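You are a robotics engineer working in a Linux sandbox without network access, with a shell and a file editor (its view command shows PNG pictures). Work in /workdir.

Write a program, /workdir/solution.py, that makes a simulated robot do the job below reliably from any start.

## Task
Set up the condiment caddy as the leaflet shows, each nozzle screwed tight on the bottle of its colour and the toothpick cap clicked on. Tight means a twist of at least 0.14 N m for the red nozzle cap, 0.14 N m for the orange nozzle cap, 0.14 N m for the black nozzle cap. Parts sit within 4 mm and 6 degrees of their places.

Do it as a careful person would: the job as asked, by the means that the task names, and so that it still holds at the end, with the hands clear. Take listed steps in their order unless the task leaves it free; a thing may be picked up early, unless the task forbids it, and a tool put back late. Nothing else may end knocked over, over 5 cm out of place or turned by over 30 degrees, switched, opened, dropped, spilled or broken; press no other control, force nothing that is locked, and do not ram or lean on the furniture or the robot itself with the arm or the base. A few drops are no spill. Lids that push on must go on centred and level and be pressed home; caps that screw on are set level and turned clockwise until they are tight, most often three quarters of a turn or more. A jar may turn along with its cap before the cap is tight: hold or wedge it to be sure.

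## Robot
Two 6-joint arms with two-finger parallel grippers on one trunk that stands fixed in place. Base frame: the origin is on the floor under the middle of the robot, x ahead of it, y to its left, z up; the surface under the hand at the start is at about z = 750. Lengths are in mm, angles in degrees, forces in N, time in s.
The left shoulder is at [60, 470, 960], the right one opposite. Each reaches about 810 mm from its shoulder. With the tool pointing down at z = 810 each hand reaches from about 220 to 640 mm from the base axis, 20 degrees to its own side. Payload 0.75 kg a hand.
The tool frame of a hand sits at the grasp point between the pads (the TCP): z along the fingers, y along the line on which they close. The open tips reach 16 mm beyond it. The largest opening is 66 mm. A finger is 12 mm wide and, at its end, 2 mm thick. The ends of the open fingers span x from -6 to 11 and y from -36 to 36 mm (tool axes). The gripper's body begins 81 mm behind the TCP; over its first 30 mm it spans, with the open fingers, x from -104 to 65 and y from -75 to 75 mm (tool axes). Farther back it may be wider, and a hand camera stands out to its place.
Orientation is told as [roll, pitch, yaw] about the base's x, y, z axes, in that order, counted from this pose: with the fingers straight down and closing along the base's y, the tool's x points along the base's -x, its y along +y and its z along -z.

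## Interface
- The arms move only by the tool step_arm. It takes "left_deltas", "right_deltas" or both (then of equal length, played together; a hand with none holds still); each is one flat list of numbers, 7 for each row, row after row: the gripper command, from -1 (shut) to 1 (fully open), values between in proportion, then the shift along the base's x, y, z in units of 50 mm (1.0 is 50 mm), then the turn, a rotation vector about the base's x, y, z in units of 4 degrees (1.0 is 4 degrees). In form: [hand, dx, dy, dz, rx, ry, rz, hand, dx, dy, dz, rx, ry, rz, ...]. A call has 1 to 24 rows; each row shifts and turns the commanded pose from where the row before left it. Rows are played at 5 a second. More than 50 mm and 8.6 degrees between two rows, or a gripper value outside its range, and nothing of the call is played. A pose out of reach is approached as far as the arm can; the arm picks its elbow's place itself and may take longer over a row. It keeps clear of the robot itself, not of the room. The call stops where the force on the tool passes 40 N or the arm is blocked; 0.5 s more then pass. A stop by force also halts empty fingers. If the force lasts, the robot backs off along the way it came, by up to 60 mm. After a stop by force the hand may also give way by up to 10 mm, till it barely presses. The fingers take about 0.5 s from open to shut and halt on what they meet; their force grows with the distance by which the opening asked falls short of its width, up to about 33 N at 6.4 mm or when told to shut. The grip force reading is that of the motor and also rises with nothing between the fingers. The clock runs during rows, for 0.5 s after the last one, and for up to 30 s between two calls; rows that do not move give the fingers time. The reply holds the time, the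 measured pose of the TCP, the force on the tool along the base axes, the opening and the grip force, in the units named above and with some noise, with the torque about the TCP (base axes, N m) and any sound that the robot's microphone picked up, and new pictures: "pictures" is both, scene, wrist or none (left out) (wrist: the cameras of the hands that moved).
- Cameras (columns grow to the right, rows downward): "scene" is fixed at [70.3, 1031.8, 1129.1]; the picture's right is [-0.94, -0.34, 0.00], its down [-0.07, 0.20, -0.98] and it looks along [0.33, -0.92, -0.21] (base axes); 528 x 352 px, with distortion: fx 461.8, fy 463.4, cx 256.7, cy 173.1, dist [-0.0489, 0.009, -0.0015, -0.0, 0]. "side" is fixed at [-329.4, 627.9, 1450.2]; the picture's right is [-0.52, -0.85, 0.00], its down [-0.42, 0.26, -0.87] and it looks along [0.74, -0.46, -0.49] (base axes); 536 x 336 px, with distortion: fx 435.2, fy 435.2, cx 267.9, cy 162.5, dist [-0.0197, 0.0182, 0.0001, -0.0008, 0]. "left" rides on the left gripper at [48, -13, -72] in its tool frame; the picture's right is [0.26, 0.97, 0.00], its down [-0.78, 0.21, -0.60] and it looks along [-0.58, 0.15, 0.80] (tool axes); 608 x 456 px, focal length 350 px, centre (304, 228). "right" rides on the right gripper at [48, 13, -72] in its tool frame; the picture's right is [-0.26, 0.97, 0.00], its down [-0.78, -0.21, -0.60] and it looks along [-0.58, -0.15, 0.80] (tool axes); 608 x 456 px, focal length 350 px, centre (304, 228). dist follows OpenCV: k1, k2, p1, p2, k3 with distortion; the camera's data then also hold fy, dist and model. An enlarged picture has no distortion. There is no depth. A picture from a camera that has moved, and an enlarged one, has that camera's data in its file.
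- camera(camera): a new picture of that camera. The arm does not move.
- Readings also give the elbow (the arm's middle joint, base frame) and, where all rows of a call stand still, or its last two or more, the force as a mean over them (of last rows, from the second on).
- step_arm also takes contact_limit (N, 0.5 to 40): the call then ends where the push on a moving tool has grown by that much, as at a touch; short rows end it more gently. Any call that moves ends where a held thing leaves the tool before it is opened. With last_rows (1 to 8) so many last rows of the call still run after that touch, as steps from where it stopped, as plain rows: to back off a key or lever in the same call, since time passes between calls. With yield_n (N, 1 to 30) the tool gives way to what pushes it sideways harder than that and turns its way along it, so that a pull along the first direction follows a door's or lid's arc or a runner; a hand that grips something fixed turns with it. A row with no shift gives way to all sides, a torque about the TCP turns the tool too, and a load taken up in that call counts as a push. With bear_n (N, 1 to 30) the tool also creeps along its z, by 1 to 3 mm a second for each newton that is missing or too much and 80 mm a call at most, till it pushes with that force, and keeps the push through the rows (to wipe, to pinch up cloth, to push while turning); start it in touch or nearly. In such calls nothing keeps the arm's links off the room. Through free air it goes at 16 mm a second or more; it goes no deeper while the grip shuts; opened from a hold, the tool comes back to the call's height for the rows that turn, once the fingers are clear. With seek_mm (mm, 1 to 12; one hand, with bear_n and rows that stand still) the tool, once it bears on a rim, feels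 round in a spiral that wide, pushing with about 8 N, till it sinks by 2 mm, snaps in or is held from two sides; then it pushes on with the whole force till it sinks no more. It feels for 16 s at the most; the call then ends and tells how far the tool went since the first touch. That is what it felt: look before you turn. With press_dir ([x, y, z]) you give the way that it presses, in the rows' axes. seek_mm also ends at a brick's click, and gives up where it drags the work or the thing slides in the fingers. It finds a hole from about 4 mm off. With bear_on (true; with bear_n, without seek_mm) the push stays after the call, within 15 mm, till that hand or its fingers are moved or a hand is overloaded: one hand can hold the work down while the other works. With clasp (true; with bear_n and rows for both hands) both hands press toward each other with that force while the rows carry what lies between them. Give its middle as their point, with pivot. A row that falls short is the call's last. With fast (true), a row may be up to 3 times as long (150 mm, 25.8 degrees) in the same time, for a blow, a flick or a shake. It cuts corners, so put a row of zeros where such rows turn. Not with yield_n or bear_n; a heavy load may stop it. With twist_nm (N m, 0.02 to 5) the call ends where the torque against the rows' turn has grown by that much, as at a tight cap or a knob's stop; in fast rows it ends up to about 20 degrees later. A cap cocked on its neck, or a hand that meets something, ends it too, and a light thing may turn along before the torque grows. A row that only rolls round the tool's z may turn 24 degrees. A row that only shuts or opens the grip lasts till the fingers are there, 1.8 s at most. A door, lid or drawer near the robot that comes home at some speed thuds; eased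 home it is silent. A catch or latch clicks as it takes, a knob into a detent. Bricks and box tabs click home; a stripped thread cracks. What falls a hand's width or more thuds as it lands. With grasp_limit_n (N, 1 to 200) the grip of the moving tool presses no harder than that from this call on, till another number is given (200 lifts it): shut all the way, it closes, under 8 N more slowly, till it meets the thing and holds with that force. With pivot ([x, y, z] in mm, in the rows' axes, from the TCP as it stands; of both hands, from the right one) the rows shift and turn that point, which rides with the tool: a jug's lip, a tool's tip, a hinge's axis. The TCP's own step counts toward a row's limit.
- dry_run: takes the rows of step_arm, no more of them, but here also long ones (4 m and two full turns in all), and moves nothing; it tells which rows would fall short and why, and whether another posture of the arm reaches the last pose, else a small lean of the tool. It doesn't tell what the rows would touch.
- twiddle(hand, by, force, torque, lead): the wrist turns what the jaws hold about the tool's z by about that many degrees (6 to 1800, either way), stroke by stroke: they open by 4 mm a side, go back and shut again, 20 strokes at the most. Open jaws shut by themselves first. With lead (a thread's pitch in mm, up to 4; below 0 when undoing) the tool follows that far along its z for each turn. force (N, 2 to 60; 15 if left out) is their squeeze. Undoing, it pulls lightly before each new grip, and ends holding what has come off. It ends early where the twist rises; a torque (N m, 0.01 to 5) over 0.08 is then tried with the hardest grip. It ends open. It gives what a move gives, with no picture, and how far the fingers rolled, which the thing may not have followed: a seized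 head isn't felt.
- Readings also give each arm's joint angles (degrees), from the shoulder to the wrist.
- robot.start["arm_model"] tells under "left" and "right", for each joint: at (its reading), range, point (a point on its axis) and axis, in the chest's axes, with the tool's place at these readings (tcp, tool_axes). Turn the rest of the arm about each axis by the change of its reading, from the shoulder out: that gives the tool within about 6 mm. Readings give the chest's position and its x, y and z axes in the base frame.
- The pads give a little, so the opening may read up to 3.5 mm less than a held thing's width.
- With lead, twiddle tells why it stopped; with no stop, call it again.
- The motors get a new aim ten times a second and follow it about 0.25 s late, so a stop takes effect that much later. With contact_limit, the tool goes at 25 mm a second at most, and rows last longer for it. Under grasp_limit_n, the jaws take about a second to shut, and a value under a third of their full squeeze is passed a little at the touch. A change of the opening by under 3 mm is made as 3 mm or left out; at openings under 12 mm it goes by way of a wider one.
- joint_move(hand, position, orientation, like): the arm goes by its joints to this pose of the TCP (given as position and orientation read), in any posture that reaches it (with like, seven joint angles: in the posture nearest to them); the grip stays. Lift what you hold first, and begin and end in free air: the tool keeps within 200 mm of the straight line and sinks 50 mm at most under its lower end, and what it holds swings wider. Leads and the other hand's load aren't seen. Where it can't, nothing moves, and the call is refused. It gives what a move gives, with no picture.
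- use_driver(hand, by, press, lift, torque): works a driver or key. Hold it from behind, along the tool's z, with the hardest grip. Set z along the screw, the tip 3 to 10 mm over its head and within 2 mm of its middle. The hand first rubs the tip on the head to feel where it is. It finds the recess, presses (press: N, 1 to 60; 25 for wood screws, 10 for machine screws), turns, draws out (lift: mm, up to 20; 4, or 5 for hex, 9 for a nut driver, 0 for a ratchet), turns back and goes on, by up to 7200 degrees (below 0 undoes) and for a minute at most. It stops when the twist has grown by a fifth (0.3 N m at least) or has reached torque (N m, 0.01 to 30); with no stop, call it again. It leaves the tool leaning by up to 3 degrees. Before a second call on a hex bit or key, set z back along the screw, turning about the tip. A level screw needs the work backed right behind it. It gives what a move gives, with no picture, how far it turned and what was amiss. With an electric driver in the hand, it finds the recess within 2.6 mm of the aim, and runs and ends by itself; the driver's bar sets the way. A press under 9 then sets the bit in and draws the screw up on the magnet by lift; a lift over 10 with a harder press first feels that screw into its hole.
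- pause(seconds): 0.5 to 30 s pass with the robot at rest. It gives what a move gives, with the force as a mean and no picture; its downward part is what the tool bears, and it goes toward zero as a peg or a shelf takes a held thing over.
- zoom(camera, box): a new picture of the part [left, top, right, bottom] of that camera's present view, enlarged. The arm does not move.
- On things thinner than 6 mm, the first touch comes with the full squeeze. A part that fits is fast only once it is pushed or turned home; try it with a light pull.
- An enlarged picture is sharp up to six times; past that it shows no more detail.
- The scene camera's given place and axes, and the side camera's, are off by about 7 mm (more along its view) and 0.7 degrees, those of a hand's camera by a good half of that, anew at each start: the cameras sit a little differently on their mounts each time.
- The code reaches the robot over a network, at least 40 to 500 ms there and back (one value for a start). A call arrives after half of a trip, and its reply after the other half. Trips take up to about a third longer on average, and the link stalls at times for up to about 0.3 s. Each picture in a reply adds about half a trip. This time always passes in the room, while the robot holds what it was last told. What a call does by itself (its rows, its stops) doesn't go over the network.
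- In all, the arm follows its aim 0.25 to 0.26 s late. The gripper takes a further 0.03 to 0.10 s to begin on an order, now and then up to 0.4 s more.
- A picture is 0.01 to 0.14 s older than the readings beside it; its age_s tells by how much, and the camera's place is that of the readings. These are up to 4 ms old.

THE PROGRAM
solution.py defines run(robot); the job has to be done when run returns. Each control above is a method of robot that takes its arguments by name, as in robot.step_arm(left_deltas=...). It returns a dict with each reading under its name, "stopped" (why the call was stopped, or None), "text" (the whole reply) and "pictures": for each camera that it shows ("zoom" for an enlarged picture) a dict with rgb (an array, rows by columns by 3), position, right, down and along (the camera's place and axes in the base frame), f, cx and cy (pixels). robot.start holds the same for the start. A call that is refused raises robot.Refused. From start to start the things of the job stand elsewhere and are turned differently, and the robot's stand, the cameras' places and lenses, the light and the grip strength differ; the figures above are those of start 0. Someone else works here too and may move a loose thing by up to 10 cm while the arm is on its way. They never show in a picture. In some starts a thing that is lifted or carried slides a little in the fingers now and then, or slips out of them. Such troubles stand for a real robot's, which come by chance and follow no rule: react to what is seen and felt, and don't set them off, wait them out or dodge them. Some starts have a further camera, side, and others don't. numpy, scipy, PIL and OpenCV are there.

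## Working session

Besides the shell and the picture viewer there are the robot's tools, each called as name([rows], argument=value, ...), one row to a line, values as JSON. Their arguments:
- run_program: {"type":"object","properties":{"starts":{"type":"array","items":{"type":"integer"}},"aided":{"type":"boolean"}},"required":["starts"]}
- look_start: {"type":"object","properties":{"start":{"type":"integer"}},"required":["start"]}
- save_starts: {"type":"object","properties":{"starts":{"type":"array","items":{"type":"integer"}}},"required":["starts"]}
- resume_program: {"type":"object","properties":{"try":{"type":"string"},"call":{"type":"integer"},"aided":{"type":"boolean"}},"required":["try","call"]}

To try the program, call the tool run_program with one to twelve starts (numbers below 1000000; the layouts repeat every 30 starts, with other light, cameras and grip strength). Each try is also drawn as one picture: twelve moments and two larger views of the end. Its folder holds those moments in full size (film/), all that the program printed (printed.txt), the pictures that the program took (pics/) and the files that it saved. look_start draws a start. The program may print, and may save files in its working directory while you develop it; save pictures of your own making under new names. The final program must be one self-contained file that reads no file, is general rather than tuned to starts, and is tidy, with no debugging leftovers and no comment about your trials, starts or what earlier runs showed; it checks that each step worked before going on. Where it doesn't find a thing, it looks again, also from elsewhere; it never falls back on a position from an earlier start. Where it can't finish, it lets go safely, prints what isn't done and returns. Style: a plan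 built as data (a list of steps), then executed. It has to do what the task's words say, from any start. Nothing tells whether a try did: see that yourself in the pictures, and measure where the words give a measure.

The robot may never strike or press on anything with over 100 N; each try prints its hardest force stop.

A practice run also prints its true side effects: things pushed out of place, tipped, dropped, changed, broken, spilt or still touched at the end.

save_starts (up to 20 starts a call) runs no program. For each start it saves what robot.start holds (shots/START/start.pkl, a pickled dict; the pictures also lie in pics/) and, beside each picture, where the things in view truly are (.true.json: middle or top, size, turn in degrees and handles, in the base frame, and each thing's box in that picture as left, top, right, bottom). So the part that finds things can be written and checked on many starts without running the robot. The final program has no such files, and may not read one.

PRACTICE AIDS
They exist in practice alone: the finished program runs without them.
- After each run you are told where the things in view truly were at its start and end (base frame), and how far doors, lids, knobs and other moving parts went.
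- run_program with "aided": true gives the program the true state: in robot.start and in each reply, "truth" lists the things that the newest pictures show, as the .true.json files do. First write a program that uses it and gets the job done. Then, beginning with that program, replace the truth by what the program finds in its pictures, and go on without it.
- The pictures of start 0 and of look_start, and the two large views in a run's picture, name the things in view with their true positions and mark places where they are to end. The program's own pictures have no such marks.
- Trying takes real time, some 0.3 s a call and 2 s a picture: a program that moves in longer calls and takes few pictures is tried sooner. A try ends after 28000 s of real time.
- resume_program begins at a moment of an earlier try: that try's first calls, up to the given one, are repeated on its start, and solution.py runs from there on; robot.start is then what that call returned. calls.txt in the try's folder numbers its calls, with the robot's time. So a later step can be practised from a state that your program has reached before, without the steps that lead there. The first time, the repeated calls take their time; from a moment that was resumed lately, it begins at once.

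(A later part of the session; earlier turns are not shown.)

```bash
cd /workdir; ls -la src dev; wc -l src/*.py
```

```text
dev:
total 16824
drwxr-xr-x 3 agent agent    4096 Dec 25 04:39 .
drwxr-xr-x 8 agent agent    4096 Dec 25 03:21 ..
drwxr-xr-x 2 agent agent    4096 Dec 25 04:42 __pycache__
-rw-r--r-- 1 agent agent     897 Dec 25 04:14 a.txt
-rw-r--r-- 1 agent agent     833 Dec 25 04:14 b.txt
-rw-r--r-- 1 agent agent    4407 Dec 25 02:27 cadfit.py
-rw-r--r-- 1 agent agent    2028 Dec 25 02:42 cal5.py
-rw-r--r-- 1 agent agent  100543 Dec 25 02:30 cal_006_start27.pkl
-rw-r--r-- 1 agent agent  100543 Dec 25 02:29 cal_006_start5.pkl
-rw-r--r-- 1 agent agent  284441 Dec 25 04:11 cols.pkl
-rw-r--r-- 1 agent agent     629 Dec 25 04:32 d1.py
-rw-r--r-- 1 agent agent    1375 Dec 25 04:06 dt.py
-rw-r--r-- 1 agent agent    2416 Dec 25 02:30 errm.py
-rw-r--r-- 1 agent agent    5507 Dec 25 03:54 exp.py
-rw-r--r-- 1 agent agent     378 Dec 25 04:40 j1.py
-rw-r--r-- 1 agent agent    1015 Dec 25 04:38 j2.py
-rw-r--r-- 1 agent agent    1109 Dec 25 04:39 j3.py
-rw-r--r-- 1 agent agent  437809 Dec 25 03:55 k.pkl
-rw-r--r-- 1 agent agent    3438 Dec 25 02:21 kin.py
-rw-r--r-- 1 agent agent     654 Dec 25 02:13 lay.py
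-rw-r--r-- 1 agent agent   48566 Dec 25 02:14 lay.txt
-rw-r--r-- 1 agent agent  156269 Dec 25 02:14 lay0.png
-rw-r--r-- 1 agent agent  156714 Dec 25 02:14 lay1.png
-rw-r--r-- 1 agent agent    1970 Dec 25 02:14 lay2.py
-rw-r--r-- 1 agent agent     695 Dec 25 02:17 lay3.py
-rw-r--r-- 1 agent agent     330 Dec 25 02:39 load.py
-rw-r--r-- 1 agent agent       0 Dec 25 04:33 log.txt
-rw-r--r-- 1 agent agent     672 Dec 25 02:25 mont.py
-rw-r--r-- 1 agent agent    1146 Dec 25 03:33 need.py
-rw-r--r-- 1 agent agent    1093 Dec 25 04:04 p0.txt
-rw-r--r-- 1 agent agent    1032 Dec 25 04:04 p1.txt
-rw-r--r-- 1 agent agent    1939 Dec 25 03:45 pd.py
-rw-r--r-- 1 agent agent    2485 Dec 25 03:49 plan_test.py
-rw-r--r-- 1 agent agent    2037 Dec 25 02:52 rig2.py
-rw-r--r-- 1 agent agent 4411237 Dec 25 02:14 sc0.png
-rw-r--r-- 1 agent agent 4253450 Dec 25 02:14 sc1.png
-rw-r--r-- 1 agent agent 4521616 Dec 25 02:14 sd0.png
-rw-r--r-- 1 agent agent     740 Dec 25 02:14 sheet.py
-rw-r--r-- 1 agent agent    2430 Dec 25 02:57 shp.py
-rw-r--r-- 1 agent agent   92401 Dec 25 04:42 sol.py
-rw-r--r-- 1 agent agent  129646 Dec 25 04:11 t.png
-rw-r--r-- 1 agent agent     515 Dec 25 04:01 t1.py
-rw-r--r-- 1 agent agent 2331272 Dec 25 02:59 t2.png
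-rw-r--r-- 1 agent agent    1669 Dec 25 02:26 t2.py
-rw-r--r-- 1 agent agent     382 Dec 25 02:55 t3.py
-rw-r--r-- 1 agent agent    1775 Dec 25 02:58 t4.py
-rw-r--r-- 1 agent agent    1176 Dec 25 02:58 t5.py
-rw-r--r-- 1 agent agent    1247 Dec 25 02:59 t6.py
-rw-r--r-- 1 agent agent    2098 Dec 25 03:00 t7.py
-rw-r--r-- 1 agent agent     384 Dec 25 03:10 t8.py
-rw-r--r-- 1 agent agent     725 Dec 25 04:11 tc.py
-rw-r--r-- 1 agent agent     733 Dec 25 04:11 tc2.py
-rw-r--r-- 1 agent agent    1468 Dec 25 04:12 tc3.py
-rw-r--r-- 1 agent agent    1133 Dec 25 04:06 tw.py
-rw-r--r-- 1 agent agent    6624 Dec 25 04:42 wrap.py

src:
total 128
drwxr-xr-x 2 agent agent  4096 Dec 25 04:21 .
drwxr-xr-x 8 agent agent  4096 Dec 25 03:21 ..
-rw-r--r-- 1 agent agent   839 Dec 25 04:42 00_head.py
-rw-r--r-- 1 agent agent  1595 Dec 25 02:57 10_geometry.py
-rw-r--r-- 1 agent agent  4941 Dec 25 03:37 20_shapes.py
-rw-r--r-- 1 agent agent  8074 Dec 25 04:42 25_parts.py
-rw-r--r-- 1 agent agent  6810 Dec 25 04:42 30_arm.py
-rw-r--r-- 1 agent agent  9371 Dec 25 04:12 40_edges.py
-rw-r--r-- 1 agent agent  8051 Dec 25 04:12 45_find.py
-rw-r--r-- 1 agent agent 12917 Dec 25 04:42 50_motion.py
-rw-r--r-- 1 agent agent  6843 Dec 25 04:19 60_calibrate.py
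-rw-r--r-- 1 agent agent  4886 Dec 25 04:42 65_search.py
-rw-r--r-- 1 agent agent 17047 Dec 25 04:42 70_plan.py
-rw-r--r-- 1 agent agent  9549 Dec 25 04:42 80_skills.py
-rw-r--r-- 1 agent agent  1478 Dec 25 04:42 90_job.py
   35 src/00_head.py
   79 src/10_geometry.py
  104 src/20_shapes.py
  164 src/25_parts.py
  148 src/30_arm.py
  197 src/40_edges.py
  163 src/45_find.py
  280 src/50_motion.py
  143 src/60_calibrate.py
  112 src/65_search.py
  351 src/70_plan.py
  239 src/80_skills.py
   47 src/90_job.py
 2062 total
```

```bash
cd /workdir; cat src/00_head.py src/10_geometry.py src/20_shapes.py src/25_parts.py
```

```text
"""Sets up the condiment caddy with two arms, guided by the hand cameras.

Lengths are in mm and angles in radians; a pose is a 4 x 4 matrix in the base frame.
"""
import contextlib
import copy
import functools
import itertools
from dataclasses import dataclass, field

import cv2
import numpy as np
from scipy.optimize import least_squares
from scipy.spatial import ConvexHull
from scipy.spatial.distance import cdist
from scipy.spatial.transform import Rotation

DEG = np.pi / 180
TABLE = 750.0
UP = np.array([0.0, 0.0, 1.0])
RANDOM = np.random.default_rng(0)


class Trouble(Exception):
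    """A step did not go as it should."""


class Lost(Trouble):
    """A thing is not where it was taken to be."""

    def __init__(self, thing):
        super().__init__(f"the {thing.name} is not where it should be")
        self.thing = thing


# ---------------------------------------------------------------- geometry

def rot(vector):
    return cv2.Rodrigues(np.asarray(vector, float))[0]


def rotvec(R):
    return Rotation.from_matrix(R).as_rotvec()


def rx(a):
    c, s = np.cos(a), np.sin(a)
    return np.array([[1, 0, 0], [0, c, -s], [0, s, c]])


def ry(a):
    c, s = np.cos(a), np.sin(a)
    return np.array([[c, 0, s], [0, 1, 0], [-s, 0, c]])


def rz(a):
    c, s = np.cos(a), np.sin(a)
    return np.array([[c, -s, 0], [s, c, 0], [0, 0, 1]])


def pose(R=None, p=(0, 0, 0)):
    T = np.eye(4)
    if R is not None:
        T[:3, :3] = R
    T[:3, 3] = p
    return T


def inverse(T):
    return pose(T[:3, :3].T, -T[:3, :3].T @ T[:3, 3])


def apply(T, points):
    return np.asarray(points, float) @ T[:3, :3].T + T[:3, 3]


def shifted(T, shift):
    return pose(T[:3, :3], T[:3, 3] + shift)


def turned(T, R, about):
    return pose(R @ T[:3, :3], about + R @ (T[:3, 3] - about))


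def norm(v):
    return np.linalg.norm(v, axis=-1)


def unit(v):
    return v / np.maximum(np.linalg.norm(v, axis=-1, keepdims=True), 1e-9)


def angle(a, b):
    return np.arccos(np.clip(unit(a) @ unit(b), -1, 1))


def wrap(a, period=2 * np.pi):
    return (a + period / 2) % period - period / 2


def heading(v):
    return np.arctan2(v[1], v[0])


def swing(a, b):
    """The shortest rotation that takes direction a to direction b."""
    return rot(unit(np.cross(a, b)) * angle(a, b))


def blend(A, B, t):
    R = rot(t * rotvec(B[:3, :3] @ A[:3, :3].T)) @ A[:3, :3]
    return pose(R, A[:3, 3] + t * (B[:3, 3] - A[:3, 3]))


# ---------------------------------------------------------------- shapes

def ring(z, hx, hy=None, corner=None, x=0.0, y=0.0):
    """A level rectangle with rounded corners, or a circle if only hx is given."""
    if hy is None:
        a = np.arange(48) * 7.5 * DEG
        return np.c_[x + hx * np.cos(a), y + hx * np.sin(a), np.full(48, z)]
    points = []
    for quarter, (sx, sy) in enumerate([(1, 1), (-1, 1), (-1, -1), (1, -1)]):
        for a in (quarter + np.linspace(0, 1, 7 if corner else 1)) * np.pi / 2:
            points.append([x + sx * (hx - corner) + corner * np.cos(a),
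                           y + sy * (hy - corner) + corner * np.sin(a), z])
    return np.array(points)


def lathe(*profile):
    return np.vstack([ring(z, radius) for z, radius in profile])


def box(xs, ys, zs):
    return np.array(list(itertools.product(xs, ys, zs)), float)


def slab(outline, half):
    """An outline in x and z, made thick along y."""
    return np.array([[x, y, z] for x, z in outline for y in (-half, half)], float)


def samples(a, b, step):
    """Points along a segment, each with the piece of the segment that it stands for."""
    n = max(1, int(round(norm(b - a) / step)))
    return a + (np.arange(n)[:, None] + 0.5) / n * (b - a), np.tile((b - a) / n, (n, 1))


def bounding_block(corners):
    """Middle, half sizes and corner radius of an upright rounded box around a solid."""
    low, high = corners.min(axis=0), corners.max(axis=0)
    middle, half = (low + high) / 2, (high - low) / 2
    diagonal = abs(corners - middle)[:, :2].sum(axis=1).max()
    return np.r_[middle, half, min((half[0] + half[1] - diagonal) / (2 - np.sqrt(2)), *half[:2])]


def slices(corners):
    """A solid in three layers if it narrows much toward its top, else whole."""
    levels = np.unique(corners[:, 2])
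    knee, top = (corners[corners[:, 2] == z] for z in levels[-2:])
    if len(levels) < 3 or np.ptp(knee[:, 0]) - np.ptp(top[:, 0]) < 10:
        return [corners]
    waist = (knee[:, None] + top).reshape(-1, 3) / 2
    return [corners[corners[:, 2] < levels[-1]], np.vstack([knee, waist]), np.vstack([waist, top])]


class Shape:
    """A union of convex solids, with the lines on it that a camera may see.

    marks are closed lines on the surface, each with the normal of the face that it lies on.
    """

    def __init__(self, solids, marks=(), step=2.5):
        self.solids, self.planes, lines = solids, [], []
        for corners in solids:
            hull = ConvexHull(corners)
            normals = hull.equations[:, :3]
            self.planes.append(np.unique(hull.equations.round(3), axis=0))
            for face, neighbours in enumerate(hull.neighbors):
                for k, other in enumerate(neighbours):
                    if face < other and normals[face] @ normals[other] < 0.9999:
                        a, b = corners[np.delete(hull.simplices[face], k)]
                        lines.append((a, b, normals[face], normals[other],
                                      normals[face] @ normals[other] < 0.6))
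        for loop, normal in marks:
            for a, b in zip(loop, np.roll(loop, 1, axis=0)):
                lines.append((a, b, normal, normal, True))
        pieces = [samples(a, b, step) for a, b, *_ in lines]
        counts = [len(points) for points, _ in pieces]
        self.points = np.vstack([points for points, _ in pieces])
        self.tangents = np.vstack([tangents for _, tangents in pieces])
        self.left, self.right, self.sharp = (
            np.repeat([line[k] for line in lines], counts, axis=0) for k in (2, 3, 4))
        self.corners = corners = np.vstack(solids)
        self.low, self.high = corners.min(axis=0), corners.max(axis=0)
        self.middle = (self.low + self.high) / 2
        self.radius = norm(corners - self.middle).max()
        cells = np.unique((self.points / 9).round(), axis=0, return_index=True)[1]
        self.skin = self.points[cells]
        self.blocks = np.array([bounding_block(part) for solid in solids for part in slices(solid)])

    def hides(self, points, eye, shrink):
        """Which points are hidden from the eye; all in the shape's own frame."""
        hidden = np.zeros(len(points), bool)
        rays = eye - points
        along = np.clip(((self.middle - points) * rays).sum(1) / (rays * rays).sum(1), 0, 1)
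        near = np.flatnonzero(
            norm(points + along[:, None] * rays - self.middle) < self.radius + abs(shrink))
        for planes in self.planes if len(near) else ():
            height = points[near] @ planes[:, :3].T + planes[:, 3] + shrink
            slope = rays[near] @ planes[:, :3].T
            crossing = -height / np.where(abs(slope) < 1e-9, 1e-9, slope)
            enter = np.where(slope < 0, crossing, 0).max(axis=1)
            leave = np.where(slope >= 0, crossing, 1).min(axis=1)
            hidden[near] |= np.maximum(enter, 0) < np.minimum(leave, 1)
        return hidden


# ---------------------------------------------------------------- the things of the job

CADDY_TOP, CADDY_FLOOR = 34.0, 8.0
POCKETS = {
    "pot": (-92, 44, 28.15), "cup": (-16, 44, 23.2), "tissue box": (78, 44, 39.4, 13.4, 0),
    "red bottle": (-99, -44, 24.2, 24.2, 0), "orange bottle": (-33, -44, 24.2, 24.2, 0),
    "black bottle": (33, -44, 24.2, 24.2, 0), "jar": (99, -44, 17.2),
    "handle": (0, 0, 100, 6.65, 0)}
CADDY = Shape([box((-135, 135), (-80, 80), (0, CADDY_TOP))],
              [(ring(CADDY_TOP, *size, x=x, y=y), UP) for x, y, *size in POCKETS.values()])
POT = Shape([lathe((0, 24.5), (3, 27), (52, 27))], [(ring(52, 24.5), UP)])
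LID = Shape([lathe((0, 21), (6, 21)), lathe((6, 27.5), (9, 27.5)),
             lathe((13.5, 8), (25, 8), (26.2, 7))])
CUP = Shape([lathe((0, 19.5), (3, 22), (90, 22))], [(ring(90, 19.5), UP)])
TISSUE_BOX = Shape([np.vstack([ring(z, 38 - cut, 12 - cut, 3.2 - cut) for z, cut in
                               [(0, 3), (0.9, 0.9), (3, 0), (59.3, 0), (61.4, 0.9), (62.3, 3)]])])
BOTTLE = Shape([np.vstack([ring(0, 20.2, 20.2, 5.6), ring(3, 23, 23, 8.4), ring(90, 23, 23, 8.4),
                           ring(104, 13.3, 13.3, 5)]), lathe((104, 13), (120, 13))])
JAR = Shape([lathe((0, 14), (2, 16), (62, 16))])
JAR_CAP = Shape([lathe((0, 19), (13.5, 19), (15, 17.4))])
NOZZLE = Shape([lathe((0, 17.1), (14.6, 17.1), (20.4, 5.4)), lathe((20.4, 5.4), (44, 3))],
               [(ring(0, 15), -UP)])
HANDLE = Shape([slab([(-99, 0), (99, 0), (99, 40), (58, 68), (-58, 68), (-99, 40)], 6),
                box((42, 58), (-6, 6), (68, 90)), box((-58, -42), (-6, 6), (68, 90)),
                box((-58, 58), (-6, 6), (90, 110))], [(ring(110, 16.2, 2.7, 0), UP)])
CARD = Shape([box((-28, 28), (-2, 2), (14, 70)), box((-15, 15), (-2, 2), (0, 14))])
BUNDLE = Shape([lathe((0, 14), (200, 14))], step=5)
RACK = Shape([box((-17, 17), (-66, 18), (0, 22)), box((-55, 55), (-10, 10), (0, 8))])
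IN_RACK = pose(p=(0, -50, 0))  # the card's pose beside the handle
LEAFLET = Shape([box((-212, 212), (0, 3), (0, 301))])
LEAFLET_STAND = Shape([box((-212, 212), (40, 200), (0, 60)), box((-212, 212), (110, 200), (0, 180))],
                      step=999)
LEAFLET_LEAN = rx(-30 * DEG)
DECK = Shape([box((-300, 180), (-600, 600), (773, 843))], step=999)
WALL = Shape([box((-300, 1000), (-100, 0), (0, 1600))], step=999)
NOT_YET_SEEN = [(Shape([box((190, 900), (-620, 520), (750, 880))], step=999), np.eye(4)),
                (Shape([box((-450, 450), (0, 200), (0, 330))], step=999),
                 pose(rz(-90 * DEG) @ LEAFLET_LEAN, (570, -200, TABLE)))]


@dataclass
class Grip:
    """A point of a thing where the fingers may close on it: along its y, turned by spin.

    bite: how far the fingertips may reach past the point
    """
    z: float
    width: float
    x: float = 0.0
    bite: float = 12.0
    spin: float = 0.0
    cost: float = 0.0


@dataclass(eq=False)
class Thing:
    """A thing, its own z pointing up as it stands in the finished caddy.

    paint: for each of its colours, points at which it shows that colour
    period: the turn about z after which it looks the same (0 if it is round)
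    rests: how it may be turned when found on the table; falls: how, after a fall
    base, seat: what it goes on or into, and its pose there
    depth: how far it is lowered from first meeting its base until it is seated
    slack: how exactly it must be lined up with its seat
    topple: from how far off upright it falls onto its foot (None if it cannot stand)
    """
    name: str
    shape: Shape
    paint: dict
    period: float = 0.0
    rests: tuple = (np.eye(4),)
    falls: tuple = ()
    base: "Thing" = None
    seat: np.ndarray = None
    depth: float = 0.0
    grips: tuple = ()
    slack: float = 2.0
    topple: float = 0.0
    pose: np.ndarray = None
    seated: bool = False
    last_seen: np.ndarray = None
    confirmed: bool = False
    fastened: bool = False

    @property
    def middle(self):
        return apply(self.pose, self.shape.middle)

    @property
    def goal(self):
        return self.base.pose @ self.seat

    def variants(self, T):
        """The poses that look the same as this one."""
        step = self.period or 15 * DEG
        if not self.period and abs(T[2, 2]) < 0.8:
            T = T @ pose(rz(heading(-T[2, :2])))
        return [T @ pose(rz(k * step)) for k in range(round(2 * np.pi / step))]

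    def nearest(self, T, like):
        """The pose that looks the same as T and is turned least from another."""
        R = T[:3, :3].T @ like[:3, :3]
        turn = np.arctan2(R[1, 0] - R[0, 1], R[0, 0] + R[1, 1])
        return T @ pose(rz(turn - wrap(turn, self.period) if self.period else turn))


def catalogue():
    """The things of the job by name, the most striking first."""
    things = {}

    def add(name, shape, paint, grips=(), base="caddy", height=CADDY_FLOOR,
            depth=CADDY_TOP - CADDY_FLOOR, **more):
        x, y = POCKETS.get(name, (0, 0))[:2]
        things[name] = Thing(name, shape, paint, base=things[base] if grips else None,
                             seat=pose(p=(x, y, height)), depth=depth, grips=grips, **more)

    def across(z, width, x, bite=12.0):
        return [Grip(z, width, k * x, bite, cost=0.4 * abs(k)) for k in (0, -1, 1)]

    def core(half, *zs):
        return box((-half, half), (-half, half), zs)

    def laid(shape, R):
        low = (shape.corners @ R.T)[:, 2].min()
        return pose(R, np.r_[-(R @ shape.middle)[:2], -low])

    def tumbled(shape, *turns):
        return tuple(laid(shape, turn) for turn in turns)

    on_side, on_face, on_head = ry(90 * DEG), rx(90 * DEG), ry(180 * DEG)
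    in_rack = dict(period=180 * DEG, rests=(pose(p=(0, 0, 8)),), slack=1.0, topple=None)
    by_neck = [Grip(114, 26, bite=7, spin=k * 15 * DEG, cost=3) for k in range(6)]
    add("caddy", CADDY, {"beech": box((-129, -66, 0, 66, 129), (-75, -14, 75), [CADDY_TOP])},
        period=360 * DEG)
    add("leaflet", LEAFLET, {"paper": box(np.linspace(-200, 200, 7), [0], (8, 28, 110))},
        period=360 * DEG, rests=(pose(rz(-90 * DEG) @ LEAFLET_LEAN, (0, 0, 2)),))
    add("handle", HANDLE, {"brown": np.vstack([box((-90, -60, 0, 60, 90), [0], (22, 38)),
                                               box((-48, 0, 48), [0], (60, 100))])},
        across(101, 12, 45, 9), falls=tumbled(HANDLE, on_face), **in_rack)
    add("card", CARD, {"pale": box((-23, 0, 23), [0], (20, 42, 65))}, across(57, 4, 18, 8),
        "handle", 96, 14, falls=tumbled(CARD, on_face), **in_rack)
    for colour in ("red", "orange", "black"):
        add(colour + " bottle", BOTTLE, {colour: core(16, 72, 86)}, [Grip(78, 46), *by_neck],
            period=90 * DEG, falls=tumbled(BOTTLE, on_side))
    add("tissue box", TISSUE_BOX, {"teal": box((-31, 0, 31), (-7, 7), (8, 56))}, across(47, 24, 20),
        period=180 * DEG, falls=tumbled(TISSUE_BOX, on_face, on_side))
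    add("jar", JAR, {"sky": core(8, 8, 32, 56)}, [Grip(48, 32), Grip(15, 32, cost=3)],
        falls=tumbled(JAR, on_side))
    add("pot", POT, {"relish": core(5, 38), "pale": core(16, 14, 50)}, [Grip(42, 54)],
        falls=tumbled(POT, on_side))
    add("lid", LID, {"pale": ring(8, 21)[::6], "green": core(2, 20)}, [Grip(20, 16)], "pot", 46, 6)
    add("cup", CUP, {"grey": core(10, 90), "line": ring(90, 20.7)[::4]}, [Grip(73, 44)], falls=tumbled(CUP, on_side))
    add("jar cap", JAR_CAP, {"blue": core(9, 8)}, [Grip(9.5, 38)], "jar", 54, 8, slack=1.2,
        falls=tumbled(JAR_CAP, on_head))
    add("chopsticks", BUNDLE, {"green": core(5, 8, 50, 95, 150, 192), "pale": core(3, 122)},
        [Grip(z, 30, bite=5.5, cost=abs(z - 125) / 100) for z in (125, 150, 178, 85)],
        "cup", 3, 87, rests=tumbled(BUNDLE, on_side), slack=2.0, topple=None)
    for colour in ("red", "orange", "black"):
        add(colour + " nozzle", NOZZLE, {colour: np.vstack([core(8, 4, 12), core(1, 28)])},
            [Grip(9.5, 34, bite=8)], colour + " bottle", 114, 6, slack=1.2, topple=31 * DEG,
            rests=(laid(NOZZLE, ry(115.7 * DEG)), np.eye(4)))
    return things
```

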